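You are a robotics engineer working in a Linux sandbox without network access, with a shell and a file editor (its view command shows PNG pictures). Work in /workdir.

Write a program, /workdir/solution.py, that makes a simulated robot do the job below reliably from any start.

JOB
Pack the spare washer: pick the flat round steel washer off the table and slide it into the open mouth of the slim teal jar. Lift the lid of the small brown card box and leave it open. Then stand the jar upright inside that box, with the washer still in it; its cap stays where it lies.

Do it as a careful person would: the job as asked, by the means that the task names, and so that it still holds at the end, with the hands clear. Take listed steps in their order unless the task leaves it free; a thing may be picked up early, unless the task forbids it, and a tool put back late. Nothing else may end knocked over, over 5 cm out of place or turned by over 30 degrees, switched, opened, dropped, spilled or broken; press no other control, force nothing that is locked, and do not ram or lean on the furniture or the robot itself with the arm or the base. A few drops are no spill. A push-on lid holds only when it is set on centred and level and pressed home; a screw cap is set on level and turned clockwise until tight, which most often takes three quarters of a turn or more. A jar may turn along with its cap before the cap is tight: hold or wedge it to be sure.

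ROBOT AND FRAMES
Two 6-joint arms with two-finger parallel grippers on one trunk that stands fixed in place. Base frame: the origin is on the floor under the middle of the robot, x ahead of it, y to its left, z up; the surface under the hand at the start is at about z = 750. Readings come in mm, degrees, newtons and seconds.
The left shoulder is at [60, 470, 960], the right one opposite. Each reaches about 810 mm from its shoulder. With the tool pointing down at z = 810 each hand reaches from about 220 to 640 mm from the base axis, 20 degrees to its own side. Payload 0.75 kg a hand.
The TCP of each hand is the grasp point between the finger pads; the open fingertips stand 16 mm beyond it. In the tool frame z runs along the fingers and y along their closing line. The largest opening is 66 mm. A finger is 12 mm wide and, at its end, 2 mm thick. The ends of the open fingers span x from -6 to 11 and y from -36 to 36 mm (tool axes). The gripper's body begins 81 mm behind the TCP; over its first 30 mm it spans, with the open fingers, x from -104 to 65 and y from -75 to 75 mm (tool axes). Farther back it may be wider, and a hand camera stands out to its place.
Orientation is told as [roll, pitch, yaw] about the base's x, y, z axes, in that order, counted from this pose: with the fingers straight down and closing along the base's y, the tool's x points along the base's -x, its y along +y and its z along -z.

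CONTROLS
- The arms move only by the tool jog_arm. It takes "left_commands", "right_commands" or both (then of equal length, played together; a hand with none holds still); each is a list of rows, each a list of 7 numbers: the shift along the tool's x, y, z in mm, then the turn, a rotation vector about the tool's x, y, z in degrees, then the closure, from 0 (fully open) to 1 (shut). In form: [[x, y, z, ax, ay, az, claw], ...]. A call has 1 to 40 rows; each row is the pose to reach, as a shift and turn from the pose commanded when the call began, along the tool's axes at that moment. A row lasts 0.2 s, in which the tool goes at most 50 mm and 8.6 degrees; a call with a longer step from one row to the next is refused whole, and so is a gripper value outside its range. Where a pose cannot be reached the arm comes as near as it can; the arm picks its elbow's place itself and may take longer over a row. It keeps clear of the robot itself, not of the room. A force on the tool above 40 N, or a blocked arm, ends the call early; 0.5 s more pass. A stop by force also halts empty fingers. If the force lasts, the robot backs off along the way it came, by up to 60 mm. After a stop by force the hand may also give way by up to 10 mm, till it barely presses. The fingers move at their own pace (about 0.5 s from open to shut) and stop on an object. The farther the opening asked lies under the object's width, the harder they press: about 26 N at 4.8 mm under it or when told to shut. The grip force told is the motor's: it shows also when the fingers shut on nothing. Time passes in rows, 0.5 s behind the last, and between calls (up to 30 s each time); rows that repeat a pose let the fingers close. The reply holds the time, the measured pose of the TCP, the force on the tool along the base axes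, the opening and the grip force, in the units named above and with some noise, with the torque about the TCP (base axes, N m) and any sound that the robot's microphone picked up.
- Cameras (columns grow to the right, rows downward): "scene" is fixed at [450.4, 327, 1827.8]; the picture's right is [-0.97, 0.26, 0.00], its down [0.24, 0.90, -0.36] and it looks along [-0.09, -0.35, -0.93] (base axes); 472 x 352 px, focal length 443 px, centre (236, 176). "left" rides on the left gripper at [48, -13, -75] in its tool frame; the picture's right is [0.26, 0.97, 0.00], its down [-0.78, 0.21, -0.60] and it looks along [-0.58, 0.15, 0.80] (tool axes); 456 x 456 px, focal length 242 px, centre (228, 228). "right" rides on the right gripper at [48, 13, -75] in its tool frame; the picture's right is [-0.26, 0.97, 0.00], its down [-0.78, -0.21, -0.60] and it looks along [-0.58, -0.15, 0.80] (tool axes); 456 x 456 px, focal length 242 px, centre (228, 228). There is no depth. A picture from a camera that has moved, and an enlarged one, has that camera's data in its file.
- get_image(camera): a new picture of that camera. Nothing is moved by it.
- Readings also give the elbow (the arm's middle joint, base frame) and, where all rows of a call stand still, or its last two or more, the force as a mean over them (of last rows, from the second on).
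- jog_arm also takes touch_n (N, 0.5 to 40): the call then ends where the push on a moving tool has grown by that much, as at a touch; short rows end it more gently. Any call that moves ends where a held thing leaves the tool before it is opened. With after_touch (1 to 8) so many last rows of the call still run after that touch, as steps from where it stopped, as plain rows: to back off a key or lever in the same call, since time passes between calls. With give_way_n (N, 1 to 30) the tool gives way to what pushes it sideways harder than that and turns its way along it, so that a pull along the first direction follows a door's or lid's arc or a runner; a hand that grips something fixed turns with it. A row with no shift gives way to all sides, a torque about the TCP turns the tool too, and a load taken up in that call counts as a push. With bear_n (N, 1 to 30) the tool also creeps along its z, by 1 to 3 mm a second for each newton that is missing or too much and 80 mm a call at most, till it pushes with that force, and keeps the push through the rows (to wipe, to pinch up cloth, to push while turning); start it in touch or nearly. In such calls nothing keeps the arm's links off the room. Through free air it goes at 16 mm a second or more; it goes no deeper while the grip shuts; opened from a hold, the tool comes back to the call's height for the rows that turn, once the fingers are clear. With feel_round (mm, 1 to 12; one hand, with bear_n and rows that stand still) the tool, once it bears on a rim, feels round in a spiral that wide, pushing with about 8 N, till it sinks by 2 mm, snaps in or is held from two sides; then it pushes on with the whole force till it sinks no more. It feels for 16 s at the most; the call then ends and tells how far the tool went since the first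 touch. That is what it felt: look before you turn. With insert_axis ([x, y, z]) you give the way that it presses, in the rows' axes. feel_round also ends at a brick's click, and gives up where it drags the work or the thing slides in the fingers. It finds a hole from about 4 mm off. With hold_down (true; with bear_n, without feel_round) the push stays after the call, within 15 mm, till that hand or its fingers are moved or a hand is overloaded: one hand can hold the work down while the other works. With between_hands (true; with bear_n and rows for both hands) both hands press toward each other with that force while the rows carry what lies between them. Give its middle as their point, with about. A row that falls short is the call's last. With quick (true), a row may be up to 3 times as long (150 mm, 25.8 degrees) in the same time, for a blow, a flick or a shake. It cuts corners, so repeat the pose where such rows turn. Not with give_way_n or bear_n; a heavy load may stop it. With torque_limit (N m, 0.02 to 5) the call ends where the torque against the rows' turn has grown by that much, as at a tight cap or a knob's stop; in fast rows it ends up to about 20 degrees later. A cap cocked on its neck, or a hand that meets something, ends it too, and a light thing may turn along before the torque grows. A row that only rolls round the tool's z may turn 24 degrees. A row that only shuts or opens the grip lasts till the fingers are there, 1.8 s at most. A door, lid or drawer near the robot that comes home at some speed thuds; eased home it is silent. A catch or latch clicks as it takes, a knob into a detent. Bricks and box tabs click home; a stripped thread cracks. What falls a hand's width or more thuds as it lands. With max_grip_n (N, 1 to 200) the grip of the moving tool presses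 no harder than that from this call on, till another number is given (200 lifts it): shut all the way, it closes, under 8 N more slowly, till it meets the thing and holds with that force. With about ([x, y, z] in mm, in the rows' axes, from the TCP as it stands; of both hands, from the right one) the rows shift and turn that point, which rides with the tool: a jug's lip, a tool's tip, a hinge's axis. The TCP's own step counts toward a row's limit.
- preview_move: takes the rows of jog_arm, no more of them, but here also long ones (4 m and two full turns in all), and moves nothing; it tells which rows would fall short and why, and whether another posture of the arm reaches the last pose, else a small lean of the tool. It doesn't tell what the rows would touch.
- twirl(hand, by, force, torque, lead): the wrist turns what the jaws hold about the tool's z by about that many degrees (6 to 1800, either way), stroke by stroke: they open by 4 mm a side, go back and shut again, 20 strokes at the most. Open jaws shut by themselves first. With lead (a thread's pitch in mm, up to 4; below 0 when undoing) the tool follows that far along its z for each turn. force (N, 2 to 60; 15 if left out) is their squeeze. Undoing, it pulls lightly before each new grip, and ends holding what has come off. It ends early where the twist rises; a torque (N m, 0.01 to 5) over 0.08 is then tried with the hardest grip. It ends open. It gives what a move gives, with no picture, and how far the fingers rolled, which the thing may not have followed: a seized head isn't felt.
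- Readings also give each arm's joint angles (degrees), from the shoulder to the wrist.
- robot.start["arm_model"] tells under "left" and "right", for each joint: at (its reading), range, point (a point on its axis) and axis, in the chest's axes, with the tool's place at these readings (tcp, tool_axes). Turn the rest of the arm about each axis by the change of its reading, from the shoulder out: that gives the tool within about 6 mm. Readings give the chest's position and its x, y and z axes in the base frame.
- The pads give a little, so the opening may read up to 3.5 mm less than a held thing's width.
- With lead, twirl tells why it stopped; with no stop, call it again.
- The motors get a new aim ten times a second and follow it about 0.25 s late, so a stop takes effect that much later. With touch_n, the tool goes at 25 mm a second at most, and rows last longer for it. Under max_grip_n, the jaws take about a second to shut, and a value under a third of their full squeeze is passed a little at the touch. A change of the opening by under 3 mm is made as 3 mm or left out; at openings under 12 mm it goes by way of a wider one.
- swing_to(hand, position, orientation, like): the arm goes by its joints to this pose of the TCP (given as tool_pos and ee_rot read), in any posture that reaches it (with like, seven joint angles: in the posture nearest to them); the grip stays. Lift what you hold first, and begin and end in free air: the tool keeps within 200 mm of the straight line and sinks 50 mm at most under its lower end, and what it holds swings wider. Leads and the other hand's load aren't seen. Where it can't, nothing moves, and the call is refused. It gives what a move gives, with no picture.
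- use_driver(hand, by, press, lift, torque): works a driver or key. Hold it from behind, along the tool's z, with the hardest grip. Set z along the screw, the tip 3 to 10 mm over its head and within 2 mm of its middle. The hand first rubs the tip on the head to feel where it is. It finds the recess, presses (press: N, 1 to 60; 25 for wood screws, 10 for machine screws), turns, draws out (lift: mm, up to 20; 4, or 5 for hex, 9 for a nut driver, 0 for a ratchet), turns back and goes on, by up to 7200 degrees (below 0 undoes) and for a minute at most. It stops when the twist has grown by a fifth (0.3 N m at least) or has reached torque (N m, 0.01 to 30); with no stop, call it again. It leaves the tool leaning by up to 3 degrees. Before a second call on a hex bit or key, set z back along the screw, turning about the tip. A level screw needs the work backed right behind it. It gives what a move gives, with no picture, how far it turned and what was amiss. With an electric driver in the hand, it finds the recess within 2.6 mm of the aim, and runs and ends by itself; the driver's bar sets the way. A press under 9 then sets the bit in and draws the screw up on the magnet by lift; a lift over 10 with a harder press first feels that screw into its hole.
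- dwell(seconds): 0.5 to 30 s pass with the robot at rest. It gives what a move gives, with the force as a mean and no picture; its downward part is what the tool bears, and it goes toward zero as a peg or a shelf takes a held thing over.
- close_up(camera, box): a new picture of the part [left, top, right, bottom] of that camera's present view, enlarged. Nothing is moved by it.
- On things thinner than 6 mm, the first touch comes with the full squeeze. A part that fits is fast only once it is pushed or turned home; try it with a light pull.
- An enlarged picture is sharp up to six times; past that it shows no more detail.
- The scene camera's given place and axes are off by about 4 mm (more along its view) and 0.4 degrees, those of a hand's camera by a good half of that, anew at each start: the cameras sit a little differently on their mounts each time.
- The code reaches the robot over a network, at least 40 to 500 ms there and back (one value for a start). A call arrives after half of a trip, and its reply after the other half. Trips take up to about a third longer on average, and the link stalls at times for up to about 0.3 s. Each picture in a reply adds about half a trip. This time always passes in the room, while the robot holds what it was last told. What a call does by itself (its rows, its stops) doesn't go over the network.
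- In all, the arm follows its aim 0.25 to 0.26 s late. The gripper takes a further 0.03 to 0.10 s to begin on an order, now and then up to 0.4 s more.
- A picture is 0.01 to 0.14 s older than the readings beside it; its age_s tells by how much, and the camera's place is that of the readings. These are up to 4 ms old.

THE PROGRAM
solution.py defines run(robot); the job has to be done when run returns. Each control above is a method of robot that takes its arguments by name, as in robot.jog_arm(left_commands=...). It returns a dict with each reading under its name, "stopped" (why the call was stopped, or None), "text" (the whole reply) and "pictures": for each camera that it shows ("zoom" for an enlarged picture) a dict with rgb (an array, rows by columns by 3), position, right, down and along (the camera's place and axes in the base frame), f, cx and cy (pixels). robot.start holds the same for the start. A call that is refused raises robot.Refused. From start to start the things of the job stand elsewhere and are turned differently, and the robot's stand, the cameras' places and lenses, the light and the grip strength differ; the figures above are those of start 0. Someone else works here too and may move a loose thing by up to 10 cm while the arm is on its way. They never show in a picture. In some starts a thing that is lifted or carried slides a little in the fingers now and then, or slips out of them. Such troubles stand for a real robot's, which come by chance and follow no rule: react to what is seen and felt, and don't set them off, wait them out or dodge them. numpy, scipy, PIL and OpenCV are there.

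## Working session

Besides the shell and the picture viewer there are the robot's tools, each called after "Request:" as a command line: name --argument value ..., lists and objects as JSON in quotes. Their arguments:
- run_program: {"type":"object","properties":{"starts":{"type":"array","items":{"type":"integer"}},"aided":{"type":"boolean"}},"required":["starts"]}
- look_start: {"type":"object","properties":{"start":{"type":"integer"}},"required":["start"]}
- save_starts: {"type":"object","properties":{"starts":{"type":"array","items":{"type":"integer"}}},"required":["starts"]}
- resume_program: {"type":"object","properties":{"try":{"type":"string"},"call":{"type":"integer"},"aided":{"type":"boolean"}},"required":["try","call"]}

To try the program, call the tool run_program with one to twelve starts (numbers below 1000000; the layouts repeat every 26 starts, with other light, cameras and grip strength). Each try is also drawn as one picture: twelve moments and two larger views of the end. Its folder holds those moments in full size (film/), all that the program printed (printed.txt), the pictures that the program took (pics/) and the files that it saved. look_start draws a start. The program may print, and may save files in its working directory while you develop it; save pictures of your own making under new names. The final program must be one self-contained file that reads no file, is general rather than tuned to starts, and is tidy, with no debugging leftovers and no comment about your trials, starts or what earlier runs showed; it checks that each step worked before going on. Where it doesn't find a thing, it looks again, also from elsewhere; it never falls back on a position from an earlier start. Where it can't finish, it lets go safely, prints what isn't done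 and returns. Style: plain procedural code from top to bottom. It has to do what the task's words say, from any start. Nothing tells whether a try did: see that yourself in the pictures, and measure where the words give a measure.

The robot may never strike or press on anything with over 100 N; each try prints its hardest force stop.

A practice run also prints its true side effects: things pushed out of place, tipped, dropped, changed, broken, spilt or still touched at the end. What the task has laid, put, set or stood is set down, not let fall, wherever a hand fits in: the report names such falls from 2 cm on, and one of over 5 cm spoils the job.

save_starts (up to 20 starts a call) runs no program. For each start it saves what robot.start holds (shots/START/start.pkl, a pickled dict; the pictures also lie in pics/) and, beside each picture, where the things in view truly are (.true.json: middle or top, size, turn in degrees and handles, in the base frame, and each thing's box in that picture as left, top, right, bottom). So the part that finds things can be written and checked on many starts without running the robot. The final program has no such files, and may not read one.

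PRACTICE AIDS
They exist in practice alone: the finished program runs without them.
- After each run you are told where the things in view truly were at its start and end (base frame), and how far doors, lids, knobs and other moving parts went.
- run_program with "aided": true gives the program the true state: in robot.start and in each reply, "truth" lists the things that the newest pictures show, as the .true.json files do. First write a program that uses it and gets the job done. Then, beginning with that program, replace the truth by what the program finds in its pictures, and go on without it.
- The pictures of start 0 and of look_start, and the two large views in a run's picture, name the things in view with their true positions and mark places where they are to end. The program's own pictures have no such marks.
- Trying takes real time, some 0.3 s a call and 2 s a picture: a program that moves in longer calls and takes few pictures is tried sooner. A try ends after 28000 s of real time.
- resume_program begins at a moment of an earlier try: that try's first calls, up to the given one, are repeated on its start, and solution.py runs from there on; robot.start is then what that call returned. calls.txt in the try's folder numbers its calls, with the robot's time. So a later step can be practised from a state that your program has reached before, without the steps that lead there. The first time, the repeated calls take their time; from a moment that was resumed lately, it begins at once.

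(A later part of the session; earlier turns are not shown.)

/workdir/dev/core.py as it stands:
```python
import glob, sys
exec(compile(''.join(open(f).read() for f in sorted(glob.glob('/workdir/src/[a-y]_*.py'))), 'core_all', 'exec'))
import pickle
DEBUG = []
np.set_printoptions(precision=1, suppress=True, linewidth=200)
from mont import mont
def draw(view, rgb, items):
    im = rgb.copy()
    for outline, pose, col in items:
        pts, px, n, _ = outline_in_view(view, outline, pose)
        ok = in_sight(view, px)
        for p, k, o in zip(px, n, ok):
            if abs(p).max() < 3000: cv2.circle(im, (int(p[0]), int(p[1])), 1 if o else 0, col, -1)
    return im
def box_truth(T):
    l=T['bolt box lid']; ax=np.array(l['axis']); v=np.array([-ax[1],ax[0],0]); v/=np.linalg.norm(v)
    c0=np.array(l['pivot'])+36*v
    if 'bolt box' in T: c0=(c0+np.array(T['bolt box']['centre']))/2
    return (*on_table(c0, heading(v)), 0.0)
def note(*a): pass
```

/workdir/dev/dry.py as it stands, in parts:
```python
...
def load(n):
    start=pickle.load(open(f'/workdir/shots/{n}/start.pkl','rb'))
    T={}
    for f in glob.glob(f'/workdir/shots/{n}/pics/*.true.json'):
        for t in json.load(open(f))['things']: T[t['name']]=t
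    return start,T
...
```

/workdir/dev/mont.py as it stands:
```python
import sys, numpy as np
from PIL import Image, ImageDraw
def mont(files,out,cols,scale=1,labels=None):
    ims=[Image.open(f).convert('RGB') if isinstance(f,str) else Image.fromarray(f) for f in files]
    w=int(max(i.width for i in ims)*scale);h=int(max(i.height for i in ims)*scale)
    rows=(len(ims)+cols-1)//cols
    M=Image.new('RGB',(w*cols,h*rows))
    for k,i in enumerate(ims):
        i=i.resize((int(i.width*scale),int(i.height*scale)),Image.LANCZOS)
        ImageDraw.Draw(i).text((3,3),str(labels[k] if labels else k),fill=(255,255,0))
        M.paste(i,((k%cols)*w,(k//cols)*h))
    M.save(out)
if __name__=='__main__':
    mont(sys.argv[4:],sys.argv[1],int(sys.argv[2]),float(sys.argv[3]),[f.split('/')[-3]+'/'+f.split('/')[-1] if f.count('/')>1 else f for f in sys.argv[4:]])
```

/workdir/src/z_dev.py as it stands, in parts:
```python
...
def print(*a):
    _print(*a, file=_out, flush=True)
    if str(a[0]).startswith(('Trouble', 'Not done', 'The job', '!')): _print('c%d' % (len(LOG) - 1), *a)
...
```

```bash
cd /workdir && cat src/e_washer.py src/f_lid.py
```

```text
# ---------------------------------------------------------------- the washer

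def tips_at(point, rotation, tip_x=TIP_X):
    """The tool's pose with the middle between the fingertips at a point."""
    return point - rotation @ [tip_x, 0, TIP_Z], rotation


def plan_reach(state, hands, point, heights, best_pitch, without):
    """The hand and its rotation that reach these heights over a point most easily and keep clear."""
    options = [(100 * hands.index(hand) + abs(swing) + 3 * abs(pitch - best_pitch) + abs(spin) / 3, hand, swing, pitch, spin)
               for hand in hands for swing in range(-60, 61, 20) for pitch in range(0, 81, 5)
               for spin in ((0,) if pitch else range(-120, 121, 30))]
    for room in (1.0, 0.4):
        for _, hand, swing, pitch, spin in sorted(options):
            rotation = hand_down(heading(point - shoulder_of(hand)) + swing + spin, pitch)
            postures = [joints_to_reach(state, hand, tips_at(point + height * UP, rotation)) for height in heights]
            if all(comfortable(joints, room) and clearance(dict(state, **{without: None}), hand, joints, False) > 25 * room
                   for joints in postures):
                print("reach", hand, swing, pitch, spin, room)  # DEV
                return hand, rotation
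    raise Trouble("no hand can reach the %s" % without)


def pick_up_washer(state):
    """Pinches the washer by its rim, with the fingertips on the table; returns the hand."""
    hand, rotation = plan_reach(state, ["right", "left"], state["washer"][0], (110, 50, -4), 0, "washer")
    low_corner = TIP_X + min(3.5, -20 * rotation[2, 0])

    def over(height):
        return tips_at(state["washer"][0] + height * UP, rotation, low_corner)

    travel(state, hand, joints_to_reach(state, hand, over(110)))
    fix_on(state, hand, "washer", first=True)
    settle(state, hand, over(50), 3.0)
    fix_on(state, hand, "washer")
    set_fingers(state, hand, 42)
    for _ in range(3):
        settle_on(state, hand, "washer", over(10), 2.0)
        glide(state, hand, [over(-4)], 20)
        fix_on(state, hand, "washer")
        miss = placed(hand_pose(state, hand), [low_corner, 0, TIP_Z]) - state["washer"][0]
        print("washer miss", miss @ rot_z(heading(rotation[:, 1]) - 90))  # DEV
        if abs(miss @ np.cross(UP, rotation[:, 1])) < 2.0 and abs(miss @ rotation[:, 1]) < 6 and miss[2] < 2.0:
            break
    shut_on(state, hand, 2 * WASHER_R, "washer")
    state[hand]["loaded_at"] = joints_to_reach(state, hand, over(30))
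    glide(state, hand, [over(30)], 30)
    if not holds(state, hand):
        raise Trouble("the washer slipped out of the fingers")


def lay_washer_back(state, hand):
    travel(state, hand, state[hand]["loaded_at"], 120)
    position, rotation = hand_pose(state, hand)
    glide(state, hand, [(position - 30 * UP, rotation)], 20)
    set_fingers(state, hand, 42)


def slide_washer_in(state, hand):
    """Lowers the washer into the jar's mouth and lets it go there."""
    _, rotation = plan_reach(state, [hand], state["jar"][0] + JAR_H * UP, (60, 25, -5), 20, "jar")

    def over(height):
        return tips_at(state["jar"][0] + (JAR_H + height) * UP, rotation)

    travel(state, hand, joints_to_reach(state, hand, over(60)), 120)
    fix_on(state, hand, "jar", first=True)
    settle_on(state, hand, "jar", over(25), 2.5)
    glide(state, hand, [over(-5 - 6 * rotation[2, 0])], 30)
    if not holds(state, hand):
        raise Trouble("the washer slipped out of the fingers")
    set_fingers(state, hand, 32)
    glide(state, hand, [over(60)])
    set_fingers(state, hand, FULL_OPENING)


def washer_in_jar(state):
    """Looks down into the jar."""
    mouth = state["jar"][0] + JAR_H * UP
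    hand = go_to_look(state, ["right", "left"], [(0, mouth + 145 * UP)], mouth, sights=(2.0, 0.0, -0.5))
    fix_on(state, hand, "jar", first=True)
    position, rotation = hand_pose(state, hand)
    aside = (state["jar"][0] - camera_now(state, hand)["eye"]) * [1, 1, 0]
    settle(state, hand, (position + aside, rotation))
    fix_on(state, hand, "jar")
    view = take_view(state, hand, placed(state["jar"], circle(JAR_R, 0.0, np.arange(0, 360, 45.0))[0]), 5)
    note(view, "jar", state["jar"], state["jar"], 0, "inside")  # DEV
    return washer_on_floor(view, state["jar"])


def put_washer_in_jar(state):
    find(state, "jar")
    if state["box"] is None:
        find(state, "box")
    if len(free_hands(state)) == 2:
        if not find_from_above(state, "washer"):
            if washer_in_jar(state):
                return
            find_with_hands(state, "washer")
        pick_up_washer(state)
    slide_washer_in(state, next(hand for hand in SIDE if holds(state, hand)))
    if not washer_in_jar(state):
        raise Trouble("the washer is not seen in the jar")


# ---------------------------------------------------------------- the lid

def view_box(state, hands):
    """Takes a camera to where it sees a long wall of the box from aslant; returns its hand."""
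    box = state["box"]
    middle = box[0] + BOX_H / 2 * UP
    eyes = [(abs(aside) / 3 + distance / 20, eye_at(middle, heading(box[1][:, 0]) + wall + aside, 45, distance))
            for wall in (0, 180) for aside in range(-60, 61, 15) for distance in (240, 320)]
    clear = [(cost, eye) for cost, eye in eyes
             if gap_to_jar(np.column_stack([np.linspace(eye, middle, 12), np.linspace(10, 60, 12)]), state["jar"]) > 0]
    return go_to_look(state, hands, clear, middle)


def turned_round(box):
    """The shut box the other way round under the same lid."""
    return placed(box, [LID_LENGTH - 2 * BOX_X, 0, 0]), rot_z(180) @ box[1], box[2]


def find_front(state):
    """Settles which long wall of the shut box is its front: that one bears a white label."""
    hand = view_box(state, ["left", "right"])
    ways, tcp = [state["box"], turned_round(state["box"])], hand_pose(state, hand)[0]
    view = take_view(state, hand, corners_of("box", ways[0]), 45)
    fits = [align([view], box_outline, way, tcp, [20, 20, 20, 3, 3, 4], search=45, reach=8) for way in ways]
    [note(view, "box", way, *fit, "front") for way, fit in zip(ways, fits)]  # DEV
    seen, share = max(fits, key=lambda fit: fit[1])
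    if share < 0.6:
        raise Trouble("the box is not where it was seen")
    facing = np.sign(seen_from(seen, view["eye"])[0])
    wall = [[[facing * BOX_X, y, z] for y in range(-20, 21, 4)] for z in range(10, 27, 4)]
    lid = [[[x, y, BOX_H] for y in range(-40, 41, 10)] for x in range(-20, 21, 10)]
    wall, lid = (np.median(sample(view["maps"], project(view, placed(seen, part))) @ WARM) for part in (wall, lid))
    print("label", wall, lid)  # DEV
    for way, (seen, _) in zip(ways, fits):
        if (seen_from(seen, view["eye"])[0] > 0) == (wall < lid - 0.2):
            state["box"] = way
            correct_hand(state, hand, "box", seen)


def hook_rotation(azimuth, lean, side):
    """The hand leaning back toward an azimuth, with the finger on this side as the lower one."""
    y, _, z = (rot_z(azimuth) @ rot_y(lean) * [side, 1, -1]).T
    return np.stack([np.cross(y, z), y, z], 1)


def hook_path(box, hand, azimuth, lean, more_lean, side):
    """Poses in which one open finger hooks under the lid's overhang and swings the lid up.

    The azimuth counts from the box's front; from far aside the finger takes the lid's corner.
    The point of the finger that meets the lid follows the lid's arc, so the box is not dragged.
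    The poses are: two to look from, the entry, those along the arc, and one clear of the lid.
    """
    tip = np.array([TIP_X, side * FULL_OPENING / 2, TIP_Z])
    face = np.array([[x + widening * back, side * 0.085 * back, -back]
                     for x, widening in ((-5.1, -0.34), (5.2, 0.2)) for back in np.arange(40.0)])
    across = np.sign(azimuth) * (BOX_Y - 12) if abs(azimuth) > 40 else 0.0
    face = face @ hook_rotation(azimuth, lean, side).T + [0, across, 0]
    face = face[abs(face[:, 1]) < BOX_Y + 1]
    hooked = np.array([BOX_X + 1.5 - face[:, 0].min(), across, 0])
    face[:, 0] += hooked[0]
    under = face[face[:, 0] < LID_LENGTH - BOX_X]
    contact = under[np.argmax(under[:, 2])]
    to_tip = hooked - contact
    angles = np.linspace(max(box[2] - 10, -4.0), LID_OPEN - (12 if across else 8), 14)
    tip_meets_lid = heading([-to_tip[0], -to_tip[2]])
    arc = [(lid_point(contact[0] + BOX_X, contact[1], 0, angle) + rot_y(-max(0, angle - tip_meets_lid)) @ to_tip,
            hook_rotation(azimuth, lean + more_lean * (angle / LID_OPEN) ** 2, side)) for angle in angles]
    inward = unit(seen_from(box, shoulder_of(hand)) * [1, 1, 0])
    before = [(arc[0][0] + [12, 0, 0] + offset, arc[0][1]) for offset in (100 * UP + 35 * inward, 35 * UP, 0)]
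    after = arc[-1][0] + [20, 0, 0] - 35 * arc[-1][1][:, 2], arc[-1][1]
    return [(placed(box, point - rotation @ tip), box[1] @ rotation) for point, rotation in before + arc + [after]]


def plan_hook(state):
    """The hand and the way to hook the lid that come most from its front and keep clear."""
    options = [(abs(azimuth) + 1.5 * abs(lean - 42) + more / 2 + 40 * (hand == "right"), hand, azimuth, lean, more, side)
               for hand in SIDE for azimuth in (0, -20, 20, -40, 40, -60, 60, -75, 75, -90, 90)
               for lean in range(30 if abs(azimuth) > 40 else 24, 61, 6) for more in (0, 24) for side in (-1, 1)
               if np.linalg.norm(state["box"][0] - shoulder_of(hand)) < 880]
    for room in (1.0, 0.4):
        found = []
        for cost, hand, *way in sorted(options):
            if found and cost > min(found)[0]:
                break
            path = hook_path(state["box"], hand, *way)
            if not all(comfortable(joints_to_reach(state, hand, path[k]), room) for k in (2, -2)):
                continue
            postures = [joints_to_reach(state, hand, pose) for pose in path]
            if (all(comfortable(joints, room) for joints in postures) and abs(np.diff(postures, axis=0)).max() < 60
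                    and min(clearance(dict(state, box=None), hand, joints) for joints in postures) > 15 * room):
                found.append((cost + abs(postures[2][5]) / 20, hand, way))
        if found:
            print("hook", min(found), room)  # DEV
            return min(found)[1:]
    raise Trouble("no hand can reach under the lid")


def swing_lid_up(state):
    hand, way = plan_hook(state)
    travel(state, hand, joints_to_reach(state, hand, hook_path(state["box"], hand, *way)[0]))
    fix_on(state, hand, "box", first=True)
    settle(state, hand, hook_path(state["box"], hand, *way)[1], 3.0)
    fix_on(state, hand, "box")
    settle_on(state, hand, "box", hook_path(state["box"], hand, *way)[2], 2.0, 40)
    path = hook_path(state["box"], hand, *way)
    settle(state, hand, path[3], 1.8, 20)
    glide(state, hand, path[4:], 35)
    return hand


def measure_lid(state, hand):
    """Fits the box with its lid at any angle to a new view from a hand."""
    box, tcp = state["box"], hand_pose(state, hand)[0]
    view = take_view(state, hand, corners_of("box", (*box[:2], LID_OPEN)), 50)
    fits = [align([view], box_outline, (*box[:2], angle), tcp, [15, 15, 10, 2, 2, 6, 10], search=35, reach=10)
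            for angle in range(0, int(LID_OPEN), 15)]
    seen, share = max(fits, key=lambda fit: fit[1])
    note(view, "box", box, seen, share, "lid")  # DEV
    if share < 0.6:
        raise Trouble("the box is not where it was seen")
    correct_hand(state, hand, "box", (*seen[:2], seen[2] if seen[2] > 4 else 0.0))


def open_lid(state):
    find(state, "jar")
    find(state, "box")
    if state["box"][2] == 0:
        find_front(state)
    hand = swing_lid_up(state)
    measure_lid(state, view_box(state, [hand, other(hand)]))
    if state["box"][2] < 105:
        raise Trouble("the lid stands at only %.0f degrees" % state["box"][2])
```

```bash
cd /workdir && cat src/g_jar.py src/h_run.py src/z_dev.py; cat dev/build.sh dev/dry2.sh dev/sub.py
```

```text
# ---------------------------------------------------------------- the jar
# While the jar is held, state["held"] has the hand, the grip (the jar's pose in the tool frame)
# and the way of its foot from where it stood to above the box.  The other hand watches.

CARRY_HEIGHT, OVER_RIM, OVER_NUTS = 25.0, BOX_H + 20, 32.0


def jar_in_hand(state):
    pose, grip = hand_pose(state, state["held"]["hand"]), state["held"]["grip"]
    return placed(pose, grip[0]), pose[1] @ grip[1]


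def foot_in_box(state):
    return seen_from(state["box"], jar_in_hand(state)[0])


def grip_for(pitch):
    """The jar's pose in the tool frame when the fingers lie on both sides of its neck."""
    rotation = hand_down(0, pitch).T
    return np.array([2.5, 0, 8]) - (JAR_H - 5) * rotation[:, 2], rotation


def holding_pose(hand, grip, foot):
    """The tool's pose that holds the jar upright over a point, pointing away from the shoulder."""
    axis = grip[1][:, 2]
    ahead = unit(np.cross([0, 1, 0], axis))
    rotation = rot_z(heading(foot - shoulder_of(hand))) @ np.array([ahead, np.cross(axis, ahead), axis])
    return foot - rotation @ grip[0], rotation


def gap_beside_box(box, feet):
    """The level gap between a jar on each of these feet and the box with its open lid."""
    local = seen_from(box, feet)[:, :2]
    return np.min([np.linalg.norm(np.maximum(abs(local - [middle, 0]) - [half, BOX_Y], 0), axis=1) - JAR_R
                   for middle, half in ((0, BOX_X), (-BOX_X - 32, 24))], 0)


def ways_to_box(state):
    """Ways for the jar's foot, shortest first: low to beside the box, clear of the lid, then up and over it."""
    box, start = state["box"], state["jar"][0]
    options = []
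    for azimuth in range(-90, 91, 15):
        beside = eye_at(box[0], heading(box[1][:, 0]) + azimuth, 0, 125) + 15 * box[1][:, 0]
        for detour in [(start + beside) / 2] + [eye_at(box[0], angle, 0, 175) for angle in range(0, 360, 30)]:
            low = np.vstack([np.linspace(start, detour, 7), np.linspace(detour, beside, 7)[1:]])
            gaps = gap_beside_box(box, low)
            if gaps.min() > min(25, gaps[0] - 1):
                length = np.linalg.norm(np.diff(low, axis=0), axis=1).sum()
                high = [beside + OVER_RIM * UP, placed(box, [6, 0, OVER_RIM])]
                options.append((length + abs(azimuth) / 4, np.vstack([low + CARRY_HEIGHT * UP, high])))
    return [way for _, way in sorted(options, key=lambda option: option[0])]


def plan_carry(state):
    """The hand, the grip and the way with which the jar can be both taken and stood in the box."""
    ways = ways_to_box(state)

    def reaches(feet):
        return all(comfortable(joints_to_reach(state, hand, holding_pose(hand, grip, foot)), room) for foot in feet)

    for room in (1.5, 1.0, 0.4):
        for hand in SIDE:
            for pitch in sorted(range(10, 76, 5), key=lambda pitch: abs(pitch - 34)):
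                grip = grip_for(pitch)
                if reaches([state["jar"][0], state["box"][0], state["box"][0] + (OVER_RIM + 10) * UP]):
                    for way in ways:
                        if reaches(way[::-1]):
                            print("grip", hand, pitch, room)  # DEV
                            return {"hand": hand, "grip": grip, "way": way}
    raise Trouble("no hand can take the jar to the box")


def pick_up_jar(state):
    held = plan_carry(state)
    hand = held["hand"]

    def back(distance, higher=0.0):
        position, rotation = holding_pose(hand, held["grip"], state["jar"][0])
        return position - distance * rotation[:, 2] + higher * UP, rotation

    park(state, other(hand))
    travel(state, hand, joints_to_reach(state, hand, back(100, 10)))
    fix_on(state, hand, "jar", first=True)
    settle_on(state, hand, "jar", back(45, 5), 2.5)
    settle_on(state, hand, "jar", back(0), 1.8, 30)
    if np.linalg.norm((state["jar"][0] - held["way"][0])[:2]) > 15:
        raise Trouble("the jar has been moved")
    shut_on(state, hand, 2 * NECK_R, "jar")
    pose = hand_pose(state, hand)
    state["held"] = dict(held, grip=(seen_from(pose, state["jar"][0]) * [1, 0, 1], pose[1].T))


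def carry(state, feet, speed):
    """Carries the upright jar over these points."""
    hand, grip = state["held"]["hand"], state["held"]["grip"]
    stopped = glide(state, hand, [holding_pose(hand, grip, foot) for foot in feet], speed)
    state["jar"] = jar_in_hand(state)
    if not holds(state, hand):
        raise Trouble("the jar slipped out of the fingers")
    if stopped:
        raise Trouble("the jar has met something")


def watching_postures(state, hand):
    """Two postures in which a free hand sees the box: from aside, and as much along its long walls as can be."""
    box, middle = state["box"], state["box"][0] + 90 * UP
    shown = np.vstack([corners_of("box", box), corners_of("jar", (middle - 30 * UP, box[1]))[::3]])

    def best(cost_of):
        eyes = []
        for azimuth, elevation, distance in product(range(-170, 171, 10), (18, 33), (280, 350, 430, 520, 620)):
            eye = eye_at(middle, heading(box[1][:, 0]) + azimuth, elevation, distance)
            hidden = gap_to_jar(np.column_stack([np.linspace(eye, middle, 20), np.full(20, 10)]), state["jar"]) < 0
            if np.linalg.norm(eye - shoulder_of(hand)) < 750:
                eyes.append((cost_of(azimuth, hidden) + distance / 20 - elevation / 5, eye))
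        joints = posture_to_look(state, hand, eyes, middle, sights=(2.0, 0.6), shown=shown)
        if joints is None:
            raise Trouble("no camera can get a view of the box")
        return joints

    along = best(lambda azimuth, hidden: 0.7 * abs(abs(azimuth) - 85))
    facing = heading(seen_from(box, placed(pose_at_joints(state, hand, along), state[hand]["camera"]["eye"])))
    aside = best(lambda azimuth, hidden: 15 * hidden - 90 * min(abs(np.sin(np.radians(azimuth - facing))), 0.75))
    return aside, along


def walls_facing(box, eye):
    """The corners of those walls and of the lid that show an eye their outer side."""
    x, y, z = seen_from(box, eye)
    walls = [block(*np.sign([x, x]) * BOX_X, -BOX_Y, BOX_Y, 0, BOX_H)] * int(abs(x) > BOX_X)
    walls += [block(-BOX_X, BOX_X, *np.sign([y, y]) * BOX_Y, 0, BOX_H)] * int(abs(y) > BOX_Y)
    if heading([x + BOX_X, z - BOX_H]) % 360 > box[2]:
        walls.append(box_parts(box[2])[1])
    return [placed(box, wall) for wall in walls]


def sight_jar(state, hand, first=False):
    """One view of box and jar from a hand; returns the eye, the jar's foot and its top in the box's frame."""
    box, jar, tcp = state["box"], state["jar"], hand_pose(state, hand)[0]
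    doubt = 22 + 0.1 * np.linalg.norm(box[0] - tcp) if first else 10.0
    view = take_view(state, hand, np.vstack([corners_of("box", box), corners_of("jar", jar)]), doubt)
    tilt = 3.0 if first else 1.0
    box_view = dict(view, hidden=view["hidden"] | (cv2.dilate(view["maps"][..., 2], np.ones((7, 7))) > 0.25))
    seen_box, share = align([box_view], box_outline, box, tcp, [doubt / 2] * 3 + [tilt, tilt, 2 * tilt, 2], doubt, 8)
    note(box_view, "box", box, seen_box, share, "watch")  # DEV
    if share < LEAST_SHARE["box"]:
        raise Trouble("the box is not where it was seen")
    for wall in walls_facing(seen_box, view["eye"]):
        hide(view, wall)
    guess = carried_over(jar, box, seen_box)
    seen_jar, share = align([view], jar_outline, guess, placed(guess, [0, 0, JAR_H]),
                            [doubt / 2] * 3 + [1.5 * tilt, 1.5 * tilt, 0], doubt, 8)
    note(view, "jar", guess, seen_jar, share, "watch")  # DEV
    if share < LEAST_SHARE["jar"]:
        raise Trouble("the jar is not where it should be")
    correct_hand(state, hand, "box", seen_box)
    return seen_from(seen_box, [view["eye"], *placed(seen_jar, [[0, 0, 0], [0, 0, JAR_H]])])


def depth_factors(other_sight, sight):
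    """What the distances of the jar's ends in a sight are to be multiplied by to agree with another sight."""
    factors = []
    for end in (1, 2):
        lines = np.stack([other_sight[end] - other_sight[0], sight[0] - sight[end]], 1)
        shares = np.linalg.solve(lines.T @ lines + 5000 * np.eye(2), lines.T @ (sight[end] - other_sight[end]))
        factors.append([1 + shares[1]])
    return np.array(factors)


def correct_grip(state, sight, factors=1.0):
    """Takes the jar's pose in the fingers from a sight."""
    foot, top = placed(state["box"], sight[0] + (sight[1:] - sight[0]) * factors)
    pose = hand_pose(state, state["held"]["hand"])
    state["jar"] = foot, turn(np.degrees(np.cross(UP, unit(top - foot))))
    state["held"]["grip"] = seen_from(pose, foot), pose[1].T @ state["jar"][1]
    print("   foot", foot_in_box(state), "tilt", (state["box"][1].T @ state["jar"][1][:, 2])[:2] * 57.3, "eye", sight[0], true_foot())  # DEV


def carry_over_box(state):
    """Carries the jar to above the box and sights it from two sides; returns the second side's depth factors."""
    hand, grip, way = (state["held"][key] for key in ("hand", "grip", "way"))
    carry(state, way[:-2], 60)
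    for foot in (*way[-2:], state["box"][0]):
        pose = holding_pose(hand, grip, foot)
        state[hand]["reserved"] += [arm_balls(hand, pose, joints=joints_to_reach(state, hand, pose)),
                                    [[*(foot + z * UP), JAR_R] for z in range(20, int(JAR_H), 30)]]
    aside, along = watching_postures(state, other(hand))
    travel(state, other(hand), aside)
    correct_grip(state, sight_jar(state, other(hand), first=True))
    carry(state, way[-2:], 50)
    sight = sight_jar(state, other(hand))
    correct_grip(state, sight)
    travel(state, other(hand), along, 120)
    sight_jar(state, other(hand), first=True)
    second = sight_jar(state, other(hand))
    factors = depth_factors(sight, second)
    print("factors", factors.ravel().tolist())  # DEV
    correct_grip(state, second, factors)
    return factors


def enter_box(state, factors):
    """Lowers the jar's foot between the box's long walls; where it lands on the rim, tries again a little aside."""
    hand = state["held"]["hand"]

    def look():
        correct_grip(state, sight_jar(state, other(hand)), factors)

    def go_to(x, z):
        carry(state, [placed(state["box"], [x, np.clip(foot_in_box(state)[1], -6, 6), z])], 20)

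    for x in (0, 0, 2.5, -2.5, 5, -5):
        for z in (BOX_H + 13, BOX_H + 8, BOX_H + 4):
            go_to(x, z)
            look()
        for _ in range(4):
            miss = x - foot_in_box(state)[0]
            if abs(miss) < 1.0:
                break
            nudge(state, hand, state["held"]["grip"][0], 0.8 * miss * state["box"][1][:, 0])
            print("   nudge", miss, x - foot_in_box(state)[0])  # DEV
        go_to(x, BOX_H - 8)
        look()
        if foot_in_box(state)[2] < BOX_H - 4:
            return
        go_to(foot_in_box(state)[0], OVER_RIM)
    raise Trouble("the jar does not go into the box")


def set_jar_down(state):
    """Stands the jar where it is if its foot is in the box, else back where it came from, and lets go."""
    hand, way = state["held"]["hand"], state["held"]["way"]
    foot, within = jar_in_hand(state)[0], foot_in_box(state)
    inside = abs(within[0]) < BOX_X and abs(within[1]) < BOX_Y and within[2] < BOX_H - 4
    if not inside:
        nearest = np.argmin(np.linalg.norm(way - foot, axis=1))
        carry(state, [np.append(foot[:2], way[nearest][2]), *way[nearest::-1]], 50)
    place = jar_in_hand(state)[0][:2]
    for _ in range(20):
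        height = jar_in_hand(state)[0][2]
        carry(state, [np.append(place, height - 4)], 15)
        print("   down", height - jar_in_hand(state)[0][2], foot_in_box(state), true_foot())  # DEV
        if jar_in_hand(state)[0][2] > height - 1.8 and height < TABLE + (OVER_NUTS if inside else 12):
            break
    state["held"] = None
    set_fingers(state, hand, FULL_OPENING)
    position, rotation = hand_pose(state, hand)
    glide(state, hand, [(position - back * rotation[:, 2] + up * UP, rotation) for back, up in ((20, 20), (75, 30))], 40)


def check_jar_in_box(state, hand):
    _, foot, top = sight_jar(state, hand, first=True)
    print("end", foot, top, state["box"][2], true_foot())  # DEV
    if abs(foot[0]) > 12 or abs(foot[1]) > BOX_Y - JAR_R + 10 or foot[2] > OVER_NUTS or unit(top - foot)[2] < 0.99:
        raise Trouble("the jar does not stand in the box")


def stand_jar_in_box(state):
    find(state, "jar")
    if np.linalg.norm(state["jar"][0] - state["box"][0]) < BOX_Y - 10:
        watcher = min(SIDE, key=lambda hand: np.linalg.norm(state["box"][0] - shoulder_of(hand)))
        travel(state, watcher, watching_postures(state, watcher)[state["attempt"] % 2])
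    else:
        find(state, "box")
        pick_up_jar(state)
        watcher = other(state["held"]["hand"])
        enter_box(state, carry_over_box(state))
        set_jar_down(state)
    check_jar_in_box(state, watcher)


# ---------------------------------------------------------------- the job

def back_off(state):
    """Sets a held jar down and takes the empty hands up and out of the way, so that a step can begin."""
    if state["held"] is not None and holds(state, state["held"]["hand"]):
        set_jar_down(state)
    if state["held"] is not None:
        state["jar"], state["held"] = on_table(jar_in_hand(state)[0]), None
    for hand in free_hands(state):
        state[hand]["reserved"] = []
        joints = read_joints(state, hand)
        higher = raised(hand, joints, min(tool_at(hand, joints)[0][2] + 70, TABLE + JAR_H + 90))
        if higher[1] < joints[1]:
            follow(state, hand, postures_between(hand, joints, higher, 70))
        if state[hand]["claw"]:
            set_fingers(state, hand, FULL_OPENING)
    for hand in free_hands(state):
        park(state, hand)


def hands_clear(state):
    """Leaves both hands empty and away from the things."""
    for hand in SIDE:
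        if holds(state, hand) and state["held"] is None:
            lay_washer_back(state, hand)
    back_off(state)


def accomplish(state, step):
    """Tries a step till its own check passes, six times at the most; tells whether it did."""
    for attempt in range(6):
        state["attempt"] = attempt
        try:
            back_off(state)
            step(state)
            return True
        except (Trouble, state["robot"].Refused) as trouble:
            print("Trouble:", trouble)
    return False


def run(robot):
    state = new_state(robot)
    for hand in SIDE:
        calibrate_camera(state, hand)
    undone = [(put_washer_in_jar, "putting the washer into the jar"), (open_lid, "opening the box's lid"),
              (stand_jar_in_box, "standing the jar in the box")]
    while undone and accomplish(state, undone[0][0]):
        undone.pop(0)
    if not accomplish(state, hands_clear):
        undone.append((hands_clear, "taking the hands clear"))
    print("Not done: " + "; ".join(words for _, words in undone) if undone else "The job is done.")


import pickle, traceback
np.set_printoptions(precision=1, suppress=True, linewidth=200)
DEBUG, LOG = [], []
_print, _out = print, open('dev.txt', 'w')
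def print(*a):
    _print(*a, file=_out, flush=True)
    if str(a[0]).startswith(('Trouble', 'Not done', 'The job', '!')): _print('c%d' % (len(LOG) - 1), *a)
class Recorder:
    def __init__(self, robot): self._r = robot; self.start = robot.start; self.Refused = robot.Refused; self.n = 0; LOG.append(('start', {}, robot.start))
    def complete(self):
        if len(self.start.get('pictures') or {}) < 3 or 'left_tool_pos' not in self.start:
            self.start = dict(self._r.dwell(seconds=0.5))
            self.start['pictures'] = {c: self._r.get_image(camera=c)['pictures'][c] for c in ('scene', 'left', 'right')}
        return self
    def __getattr__(self, name):
        f = getattr(self._r, name)
        def call(**kw):
            r = f(**kw); self.n += 1
            LOG.append((name, kw, {k: v for k, v in r.items() if k != 'pictures'}))
            if r.get('stopped'): print('! stopped:', r['stopped'][:90])
            for l in r['text'].split('\n'):
                if l.startswith('heard'): print('  call', self.n, l)
            return r
        return call
_make_view = make_view
def make_view(picture, *a):
    v = _make_view(picture, *a); v['rgb'] = picture['rgb']; return v
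def truth(name):
    for _, _, r in LOG[::-1]:
        for t in r.get('truth') or []:
            if t['name'] == name: return t
def true_foot():
    j, l = truth('teal ribbed jar'), truth('bolt box lid')
    if not (j and l): return ''
    ax = unit(np.array(l['axis'])); v = np.array([-ax[1], ax[0], 0])
    g = truth('spares box'); box = on_table(g['top'], heading(v))
    t = truth('teal jar')
    return 'true centre %s foot %s z %s tilt %s lid %s' % (seen_from(box, j['centre']), t and seen_from(box, t['top']), j['foot_top_z'], j['tilt'], l['now'])
def note(view, thing, before, after, share, tag):
    print('%2d c%d' % (len(DEBUG), len(LOG) - 1), tag, thing, round(share, 2), after[0] - before[0], turn_vector(after[1] @ before[1].T), *np.round(after[2:], 1))
    DEBUG.append(({k: v.copy() if k == 'hidden' else v for k, v in view.items() if k not in ('maps', 'colours')}, thing, before, after, tag, len(LOG) - 1))
def dev_dump():
    for n, (view, thing, before, after, tag, _) in enumerate(DEBUG):
        im = view['rgb'].copy()
        for pose, col in ((before, (0, 0, 255)), (after, (255, 0, 0))):
            _, px, _, _ = outline_in_view(view, OUTLINES[thing], pose)
            for p, o in zip(px, in_sight(view, px)):
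                if o: cv2.circle(im, (int(p[0]), int(p[1])), 1, col, -1)
        cv2.putText(im, '%d %s' % (n, tag), (4, im.shape[0] - 8), 0, .7, (255, 255, 0), 2)
        cv2.imwrite('fit_%02d.jpg' % n, im[..., ::-1])
    pickle.dump({'log': LOG, 'fits': DEBUG}, open('log.pkl', 'wb'))
_run = run
def run(robot):
    try: _run(Recorder(robot).complete())
    finally: dev_dump()

def true_box():
    l = truth('bolt box lid'); ax = unit(np.array(l['axis'])); v = np.array([-ax[1], ax[0], 0])
    return (*on_table(np.array(l['pivot']) + 36 * v, heading(v)), l['now']), l['pivot'][2], (truth('bolt box') or {}).get('tilt')
#!/bin/bash
# build.sh [experiment.py] : development build;  build.sh final : clean build
cd /workdir
if [ "$1" = final ]; then cat src/[a-y]_*.py | grep -v '# DEV$' > solution.py
else cat src/[a-y]_*.py $1 src/z_dev.py > solution.py; fi
python3 -m py_compile solution.py
cd /workdir/dev; export OMP_NUM_THREADS=1 OPENBLAS_NUM_THREADS=1; (python3 dry.py 'range(13)' $@ > d0.txt 2>&1 & python3 dry.py 'range(13,26)' $@ > d1.txt 2>&1; wait); cat d0.txt d1.txt
def sub(p, a, b):
    p='/workdir/src/'+p
    s=open(p).read(); assert s.count(a)==1,(p,a,s.count(a)); open(p,'w').write(s.replace(a,b))
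```

```bash
cd /workdir && ls; ls runs; cat dev/x7.py; cat runs/020_start12/dev.txt | head -60; cat dev/dry.py; cat dev/x6.py
```

```text
__pycache__
dev
pics
runs
shots
solution.py
src
src_bak1
start0
003_start1
004_start1
004_start12
005_start16
005_start2
005_start3
006_start23
007_start23
007_start6
008_start10
009_start10
010_start6
011_start6
012_start10
012_start6
013_start3
013_start6
014_start3
014_start6
015_start10
015_start3
016_start10
017_start10
018_start10
018_start12
018_start3
018_start4
019_start12
019_start3
019_start4
020_start12
def run(robot):
    state = new_state(robot)
    back_off(state)
    h = 'left'
    travel(state, h, np.array([18.0, 42, 47, 34, 66, 34]))
    a = tool_at(h, np.array([17.4, 55.9, 27.5, 34.7, 69.2, 34.7])); b = tool_at(h, np.array([18.4, 50, 42.6, 35.3, 64.2, 31.9]))
    for k in range(10):
        p = (a, b)[k % 2]
        s = glide(state, h, [p], 20 + 10 * (k // 2))
        print('!', k, bool(s), p[0] - hand_pose(state, h)[0], read_joints(state, h), state['readings']['left_contact_force'])
! 0 False [-1.5 -2.   3.6] [17.3 56.4 27.  34.4 69.4 35.3] [-34.2, 9.6, -5.4]
! stopped: stopped in row 10 (left hand): the force on the tool passed its limit at 40 N (the reading
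! stopped: stopped in row 10 (left hand): the force on the tool passed its limit at 40 N (the reading
! stopped: stopped in row 6 (left hand): the force on the tool passed its limit at 40 N (the readings
! stopped: stopped in row 7 (left hand): the force on the tool passed its limit at 40 N (the readings
! stopped: stopped in row 9 (left hand): the force on the tool passed its limit at 40 N (the readings
! stopped: stopped in row 10 (left hand): the force on the tool passed its limit at 40 N (the reading
! 1 True [-12.3  -2.6 -21.1] [17.8 51.  37.5 35.2 65.3 32.2] [-10.5, 3.3, -3.9]
! 2 False [ -2.8  -0.3 -18.3] [17.3 56.  24.3 34.5 70.3 35.7] [-32.7, 8.9, -5.2]
! stopped: stopped in row 9 (left hand): the force on the tool passed its limit at 40 N (the readings
! stopped: stopped in row 7 (left hand): the force on the tool passed its limit at 40 N (the readings
! stopped: stopped in row 10 (left hand): the force on the tool passed its limit at 40 N (the reading
! stopped: stopped in row 10 (left hand): the force on the tool passed its limit at 40 N (the reading
! stopped: stopped in row 10 (left hand): the force on the tool passed its limit at 40 N (the reading
! stopped: stopped in row 9 (left hand): the force on the tool passed its limit at 40 N (the readings
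! 3 True [-11.   -1.1 -34. ] [17.9 49.8 37.6 35.2 65.3 32.5] [-21.5, 6.7, -5.9]
! 4 False [  0.4   0.2 -13.6] [17.4 54.5 28.  34.9 68.9 34.4] [-35.0, 10.1, -6.2]
! stopped: stopped in row 9 (left hand): the force on the tool passed its limit at 40 N (the readings
! stopped: stopped in row 10 (left hand): the force on the tool passed its limit at 40 N (the reading
! stopped: stopped in row 10 (left hand): the force on the tool passed its limit at 40 N (the reading
! stopped: stopped in row 9 (left hand): the force on the tool passed its limit at 40 N (the readings
! stopped: stopped in row 9 (left hand): the force on the tool passed its limit at 40 N (the readings
! 5 False [ -2.6  -0.9 -18. ] [18.2 48.3 43.  35.7 63.3 31.2] [36.6, -10.2, 2.5]
! 6 False [ 0.9 -0.1 -0.7] [17.3 55.9 27.5 35.1 69.5 34.8] [-34.8, 9.9, -5.7]
! stopped: stopped in row 9 (left hand): the force on the tool passed its limit at 40 N (the readings
! stopped: stopped in row 10 (left hand): the force on the tool passed its limit at 40 N (the reading
! stopped: stopped in row 9 (left hand): the force on the tool passed its limit at 40 N (the readings
! 7 False [ -2.8  -1.6 -13.8] [18.1 49.5 41.3 35.5 64.9 31.9] [38.3, -11.2, 2.4]
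! 8 False [-1.7 -2.2 19.7] [17.1 58.5 25.8 34.8 70.1 35.5] [-33.9, 9.6, -4.7]
! stopped: stopped in row 9 (left hand): the force on the tool passed its limit at 40 N (the readings
! stopped: stopped in row 9 (left hand): the force on the tool passed its limit at 40 N (the readings
! stopped: stopped in row 9 (left hand): the force on the tool passed its limit at 40 N (the readings
! 9 False [ -3.8  -2.9 -11.7] [18.  49.2 42.3 35.7 63.9 31.7] [37.4, -11.1, 2.0]
"""Kinematic dry run: perfect arms, vision replaced by truth; checks the planning over layouts."""
from core import *
import core, json, time, io, contextlib
G=core.__dict__
G['true_foot']=lambda:''
def load(n):
    start=pickle.load(open(f'/workdir/shots/{n}/start.pkl','rb'))
    T={}
    for f in glob.glob(f'/workdir/shots/{n}/pics/*.true.json'):
        for t in json.load(open(f))['things']: T[t['name']]=t
    return start,T
class Fake:
    class Refused(Exception): pass
    def __init__(s,start,world): s.start=start; s.world=world; s.r={k:v for k,v in start.items() if k!='pictures'}; s.rows=0; s.min=(999,None)
def run_rows(state,hand,aims,**o):
    rb=state['robot']; arm=state[hand]; arm['aim']=aims[-1]; rb.rows+=len(aims)
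    j=aims[-1]
    for _ in range(3): j=aims[-1]-motor_lead(hand,j,arm['directions'])
    if all((a==aims[0]).all() for a in aims) and len(aims)==5: j=read_joints(state,hand)
    def put(j):
        p,R=tool_at(hand,j)
        rb.r[hand+'_tool_pos']=p; rb.r[hand+'_ee_rot']=Rotation.from_matrix(R@TOOL_DOWN).as_euler('xyz',degrees=True); rb.r[hand+'_joint angles']=np.insert(j,2,0)
    old=read_joints(state,hand); state['readings']=rb.r; put(j)
    if state['held'] and state['held']['hand']==hand:
        f=foot_in_box(state)
        if f[2]<(21 if abs(f[:2]).max()<30 else -1): put(old)
    z=tool_at(hand,j)[0][2]
    rb.r[hand+'_opening']=(1-arm['claw'])*66 if arm['claw']<1 else (rb.r[hand+'_opening'] if rb.r[hand+'_opening'] in(24,55) else 24 if z<800 else 55)
    if state['held']:
        a,b=(arm_balls(h,hand_pose(state,h),joints=read_joints(state,h)) for h in SIDE)
        rb.min=min(rb.min,(gap_to_balls(a,b),'arms'))
def find(state,thing): 
    if thing!='box' or state['box'] is None: state[thing]=state['robot'].world[thing]
    return True
def sight_jar(state,hand,first=False):
    s=seen_from(state['box'],[camera_now(state,hand)['eye'],*placed(state['jar'],[[0,0,0],[0,0,195]])])
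    state['robot'].world.setdefault('eyes',[]).append((round(heading(s[0])),round(np.linalg.norm(s[0]))))
    return s
def washer_in_jar(state):
    mouth = state["jar"][0] + JAR_H * UP
    go_to_look(state, ["right", "left"], [(0, mouth + 145 * UP)], mouth, sights=(2.0, 0.0, -0.5)); return True
def measure_lid(state,hand): state['box']=(*state['box'][:2],120.)
G.update(run_rows=run_rows,find=find,find_from_above=find,fix_on=lambda *a,**k:None,calibrate_camera=lambda *a:None,sight_jar=sight_jar,washer_in_jar=washer_in_jar,measure_lid=measure_lid,find_front=lambda s:view_box(s,['left','right']))
def dry(n,move=None,seed=0):
    start,T=load(n)
    w={'washer':on_table(T['washer']['centre']),'jar':on_table(T['teal ribbed jar']['centre']),'box':box_truth(T)}
    rng=np.random.default_rng(seed*100+n)
    if move:
        while True:
            d=rot_z(rng.uniform(0,360))@[rng.uniform(50,100),0,0]
            if all(np.linalg.norm(w[move][0]+d-w[k][0])>(130 if 'box' in (k,move) else 80) for k in w if k!=move): break
        w[move]=(w[move][0]+d,*w[move][1:])
    rb=Fake(start,w); out=io.StringIO(); t=time.time()
    with contextlib.redirect_stdout(out): run(rb)
    L=[l for l in out.getvalue().split('\n') if l.startswith(('reach','hook','grip','Trouble','Not done'))]
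    import re
    L=[re.sub(r'np.float64\([^)]*\), ','',l) for l in L]
    e=w.get('eyes',[0,0,0])
    print(n,move or '',w[move][0][:2] if move else '',' | '.join(dict.fromkeys(L)),e[0],e[2:3],'gap %.0f'%rb.min[0],'%ds'%(rb.rows*.2),'cpu %.0f'%(time.time()-t),flush=True)
if __name__=='__main__':
    for n in eval(sys.argv[1]): dry(n,*sys.argv[2:3],*map(int,sys.argv[3:]))
def run(robot):
    state = new_state(robot)
    for hand in SIDE: calibrate_camera(state, hand)
    back_off(state); find(state, "jar"); find(state, "box"); find_front(state)
    hand, way = plan_hook(state)
    travel(state, hand, joints_to_reach(state, hand, hook_path(state["box"], hand, *way)[0]))
    fix_on(state, hand, "box", first=True)
    settle(state, hand, hook_path(state["box"], hand, *way)[1], 3.0)
    fix_on(state, hand, "box")
    settle_on(state, hand, "box", hook_path(state["box"], hand, *way)[2], 2.0, 40)
    path = hook_path(state["box"], hand, *way)
    b0 = true_box()[0]
    settle(state, hand, path[3], 1.8, 20)
    travel(state, other(hand), posture_to_look(state, other(hand), [(abs(az - 250) / 3, eye_at(state["box"][0], az, 25, d)) for az in range(200, 320, 10) for d in (300, 400, 500, 600)], state["box"][0] + 50 * UP))
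    for k, pose in enumerate(path[3:]):
        if k: glide(state, hand, [pose], 35)
        take_view(state, other(hand), corners_of("box", (*state["box"][:2], 100)), 25)
        b, z, tilt = true_box()
        print('!', k, 'lid', b[2], 'box', seen_from(b0, b[0])[:2], round(heading((b0[1].T @ b[1])[:, 0])), z, tilt, 'tip', seen_from(state["box"], placed(hand_pose(state, hand), [TIP_X, way[3] * 33, TIP_Z])), 'lag', (pose[0] - hand_pose(state, hand)[0]) @ b0[1])
```

View /workdir/start0/pics/000_scene.png

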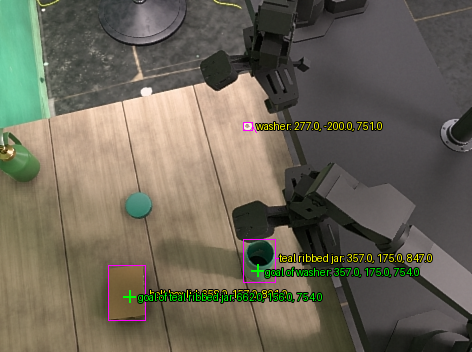

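```bash
cd /workdir/dev && cat t_stop.py; cat core.py; python3 - <<'E'
from core import *
L=pickle.load(open('/workdir/runs/020_start12/log.pkl','rb'))['log']
for i,(n,kw,r) in enumerate(L[:30]):
    if n=='jog_arm' and 'left_commands' in kw:
        print(i,len(kw['left_commands']),np.round(kw['left_commands'][0][:3],1),np.round(kw['left_commands'][-1][:3],1),r['left_tool_pos'],r['left_joint angles'],r['left_contact_force'],(r['stopped'] or '')[:400])
E
```

```text
from core import *
for run in sys.argv[1:]:
    log=pickle.load(open(f'/workdir/runs/{run}/log.pkl','rb'))['log']
    for i,(name,kw,r) in enumerate(log):
        if name!='jog_arm': continue
        h='left' if 'left_commands' in kw else 'right'
        f=np.array(r[h+'_contact_force'])
        if r['stopped'] or np.linalg.norm(f)>27: print(run,i,h,np.delete(r[h+'_joint angles'],2),np.array(r[h+'_tool_pos']),f,(r['stopped'] or '')[:20], len(kw[h+'_commands']))
        if r['stopped'] and i<74: print(r['text'][:500])
import glob, sys
exec(compile(''.join(open(f).read() for f in sorted(glob.glob('/workdir/src/[a-y]_*.py'))), 'core_all', 'exec'))
import pickle
DEBUG = []
np.set_printoptions(precision=1, suppress=True, linewidth=200)
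from mont import mont
def draw(view, rgb, items):
    im = rgb.copy()
    for outline, pose, col in items:
        pts, px, n, _ = outline_in_view(view, outline, pose)
        ok = in_sight(view, px)
        for p, k, o in zip(px, n, ok):
            if abs(p).max() < 3000: cv2.circle(im, (int(p[0]), int(p[1])), 1 if o else 0, col, -1)
    return im
def box_truth(T):
    l=T['bolt box lid']; ax=np.array(l['axis']); v=np.array([-ax[1],ax[0],0]); v/=np.linalg.norm(v)
    c0=np.array(l['pivot'])+36*v
    if 'bolt box' in T: c0=(c0+np.array(T['bolt box']['centre']))/2
    return (*on_table(c0, heading(v)), 0.0)
def note(*a): pass
1 9 [-17.8  29.7  -6.9] [-56.8 261.4 -19.7] [347.9, 466.8, 1171.9] [1.0, -19.6, 0.0, 89.6, -0.5, 95.3, 0.4] [12.0, -1.5, 12.6] 
2 13 [-32.6 -18.7  16.2] [-224.8 -289.1  249.3] [624.8, 184.7, 990.0] [17.7, 41.4, 0.0, 49.2, 33.4, 65.3, 33.3] [-26.2, 9.8, -4.2] 
3 13 [-2.2  3.5  3. ] [-33.   -3.1  34.4] [667.1, 170.8, 965.4] [17.3, 56.6, 0.0, 26.6, 34.4, 69.6, 35.4] [-34.2, 9.6, -5.4] 
4 15 [ 0.2 -8.3 -8.5] [26.1 -2.2 -8.2] [663.2, 171.0, 964.3] [17.4, 54.6, 0.0, 30.8, 34.6, 68.0, 33.8] [-24.7, 7.0, -6.6] stopped in row 10 (left hand): the force on the tool passed its limit at 40 N (the readings are from after the stop); the commanded pose is now the measured one
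5 20 [ 0.4 -5.2 -4.4] [ 22.   -9.1 -13.1] [663.2, 169.7, 968.4] [17.5, 54.4, 0.0, 30.4, 34.6, 68.1, 34.8] [-26.1, 7.2, -5.8] stopped in row 10 (left hand): the force on the tool passed its limit at 40 N (the readings are from after the stop); the commanded pose is now the measured one
6 14 [0.9 4.  4. ] [ 21.6  -5.3 -10.9] [662.5, 169.5, 974.9] [17.5, 53.6, 0.0, 31.0, 34.9, 67.8, 33.9] [-31.2, 9.4, -6.7] stopped in row 6 (left hand): the force on the tool passed its limit at 40 N (the readings are from after the stop); the commanded pose is now the measured one
7 14 [1.  9.1 9. ] [20.8 -1.2 -6.2] [661.0, 169.3, 973.5] [17.6, 52.9, 0.0, 32.5, 34.8, 67.1, 34.0] [-29.1, 9.2, -7.0] stopped in row 7 (left hand): the force on the tool passed its limit at 40 N (the readings are from after the stop); the commanded pose is now the measured one
8 13 [ 3.3 10.2  9.5] [19.3 -2.3 -7. ] [657.3, 167.6, 978.2] [17.8, 51.6, 0.0, 34.1, 35.1, 66.7, 33.5] [-23.6, 6.5, -4.6] stopped in row 9 (left hand): the force on the tool passed its limit at 40 N (the readings are from after the stop); the commanded pose is now the measured one
9 12 [-1.3 16.3 13.2] [15.3  1.  -3.6] [654.4, 169.4, 964.1] [17.8, 51.1, 0.0, 37.4, 35.3, 65.4, 32.1] [-10.5, 3.3, -3.9] stopped in row 10 (left hand): the force on the tool passed its limit at 40 N (the readings are from after the stop); the commanded pose is now the measured one
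10 3 [-5.4 -5.3 -4.7] [-12.   -9.7  -5.1] [668.4, 169.1, 987.3] [17.3, 56.1, 0.0, 24.1, 34.5, 70.4, 35.6] [-32.7, 8.9, -5.2] 
11 15 [  0.6 -14.  -12.8] [27.4  8.   1.3] [663.8, 169.4, 986.9] [17.4, 53.1, 0.0, 30.1, 35.0, 68.0, 33.7] [-10.8, 4.6, -3.2] stopped in row 9 (left hand): the force on the tool passed its limit at 40 N (the readings are from after the stop); the commanded pose is now the measured one
12 14 [3.8 4.9 6.5] [22.2  7.2  1.7] [663.8, 169.0, 997.5] [17.5, 52.7, 0.0, 28.9, 34.7, 68.5, 35.0] [-28.2, 8.9, -7.9] stopped in row 7 (left hand): the force on the tool passed its limit at 40 N (the readings are from after the stop); the commanded pose is now the measured one
13 14 [ 2.5 11.5 13.4] [22.4 15.1  8.6] [658.1, 167.3, 987.2] [17.8, 50.8, 0.0, 34.3, 35.3, 66.3, 32.8] [-20.0, 7.0, -7.2] stopped in row 10 (left hand): the force on the tool passed its limit at 40 N (the readings are from after the stop); the commanded pose is now the measured one
14 12 [ 2.  14.1 11.7] [16.2  7.4  2.2] [655.8, 168.3, 988.2] [17.9, 50.2, 0.0, 35.0, 34.7, 66.5, 33.3] [-26.7, 8.4, -6.7] stopped in row 10 (left hand): the force on the tool passed its limit at 40 N (the readings are from after the stop); the commanded pose is now the measured one
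15 12 [-2.  10.3 10.6] [14.4  6.9  4.3] [654.1, 167.0, 982.9] [17.9, 50.0, 0.0, 36.4, 35.4, 65.8, 32.8] [-30.1, 9.1, -7.1] stopped in row 10 (left hand): the force on the tool passed its limit at 40 N (the readings are from after the stop); the commanded pose is now the measured one
16 11 [-0.6 12.8 10.9] [12.2  3.7  0.2] [653.1, 167.9, 977.0] [17.9, 49.9, 0.0, 37.5, 35.2, 65.4, 32.5] [-21.5, 6.7, -5.9] stopped in row 9 (left hand): the force on the tool passed its limit at 40 N (the readings are from after the stop); the commanded pose is now the measured one
17 2 [-7.9 -1.6 -0.3] [-13.7  -0.1   3.9] [665.2, 168.6, 982.6] [17.4, 54.6, 0.0, 27.9, 34.9, 68.9, 34.3] [-35.0, 10.1, -6.2] 
18 12 [  1.4 -12.8 -11.9] [25.1  5.3 -0.5] [659.6, 167.5, 981.0] [17.7, 52.2, 0.0, 32.7, 35.1, 67.0, 33.1] [-23.7, 6.8, -6.8] stopped in row 9 (left hand): the force on the tool passed its limit at 40 N (the readings are from after the stop); the commanded pose is now the measured one
19 11 [1.7 7.  6.3] [17.5  3.3 -2.4] [655.9, 166.8, 990.5] [17.9, 50.4, 0.0, 34.3, 35.1, 66.7, 33.5] [-30.5, 9.0, -7.9] stopped in row 10 (left hand): the force on the tool passed its limit at 40 N (the readings are from after the stop); the commanded pose is now the measured one
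20 11 [-3.5 12.  10.2] [14.   9.6  4.9] [652.6, 167.2, 974.8] [18.0, 49.6, 0.0, 38.4, 35.4, 64.7, 31.9] [-25.2, 7.7, -7.1] stopped in row 10 (left hand): the force on the tool passed its limit at 40 N (the readings are from after the stop); the commanded pose is now the measured one
21 9 [ 4.  12.8 11.6] [10.6 -2.2 -5.1] [650.7, 167.9, 977.6] [18.0, 49.5, 0.0, 37.9, 35.2, 65.8, 32.6] [-28.7, 9.7, -6.9] stopped in row 9 (left hand): the force on the tool passed its limit at 40 N (the readings are from after the stop); the commanded pose is now the measured one
22 9 [ 2.  11.7 15.3] [ 9.3 -1.4 -2. ] [647.7, 165.6, 967.5] [18.3, 49.2, 0.0, 40.3, 35.6, 64.4, 31.6] [-27.3, 8.2, -5.9] stopped in row 9 (left hand): the force on the tool passed its limit at 40 N (the readings are from after the stop); the commanded pose is now the measured one
23 8 [ 0.3 14.1  9.5] [  5.4  -7.1 -10.1] [644.7, 167.7, 961.0] [18.2, 48.4, 0.0, 43.0, 35.7, 63.4, 31.1] [36.6, -10.2, 2.5] 
24 9 [-1.5  4.8  4.6] [-22.6   9.   16.5] [664.7, 168.9, 969.7] [17.3, 55.9, 0.0, 27.4, 35.1, 69.6, 34.8] [-34.8, 9.9, -5.7] 
25 10 [  1.6 -10.   -9.2] [24.7 -0.8 -6.4] [656.4, 166.7, 969.2] [17.8, 52.7, 0.0, 33.5, 35.2, 67.5, 33.4] [-31.7, 9.2, -6.0] stopped in row 9 (left hand): the force on the tool passed its limit at 40 N (the readings are from after the stop); the commanded pose is now the measured one
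26 10 [-5.   1.5 -0.6] [ 14.1  -4.5 -10.2] [657.5, 169.3, 979.7] [17.5, 51.6, 0.0, 34.0, 35.4, 67.1, 33.0] [-33.2, 8.9, -7.0] stopped in row 10 (left hand): the force on the tool passed its limit at 40 N (the readings are from after the stop); the commanded pose is now the measured one
27 9 [ 5.4 13.4 16.3] [16.1  1.  -1.4] [651.1, 166.8, 970.8] [18.0, 49.9, 0.0, 38.7, 35.6, 65.0, 32.3] [-31.8, 8.2, -4.8] stopped in row 9 (left hand): the force on the tool passed its limit at 40 N (the readings are from after the stop); the commanded pose is now the measured one
28 8 [ 5.  14.3 13.7] [ 9.  -4.6 -7.8] [644.9, 168.4, 956.8] [18.1, 49.6, 0.0, 41.2, 35.5, 65.0, 31.9] [38.3, -11.2, 2.4] 
29 9 [-2.1  6.4  5.5] [-22.9   7.1  14.5] [667.3, 171.0, 949.3] [17.1, 58.4, 0.0, 25.9, 34.8, 70.1, 35.4] [-33.9, 9.6, -4.7] 
```

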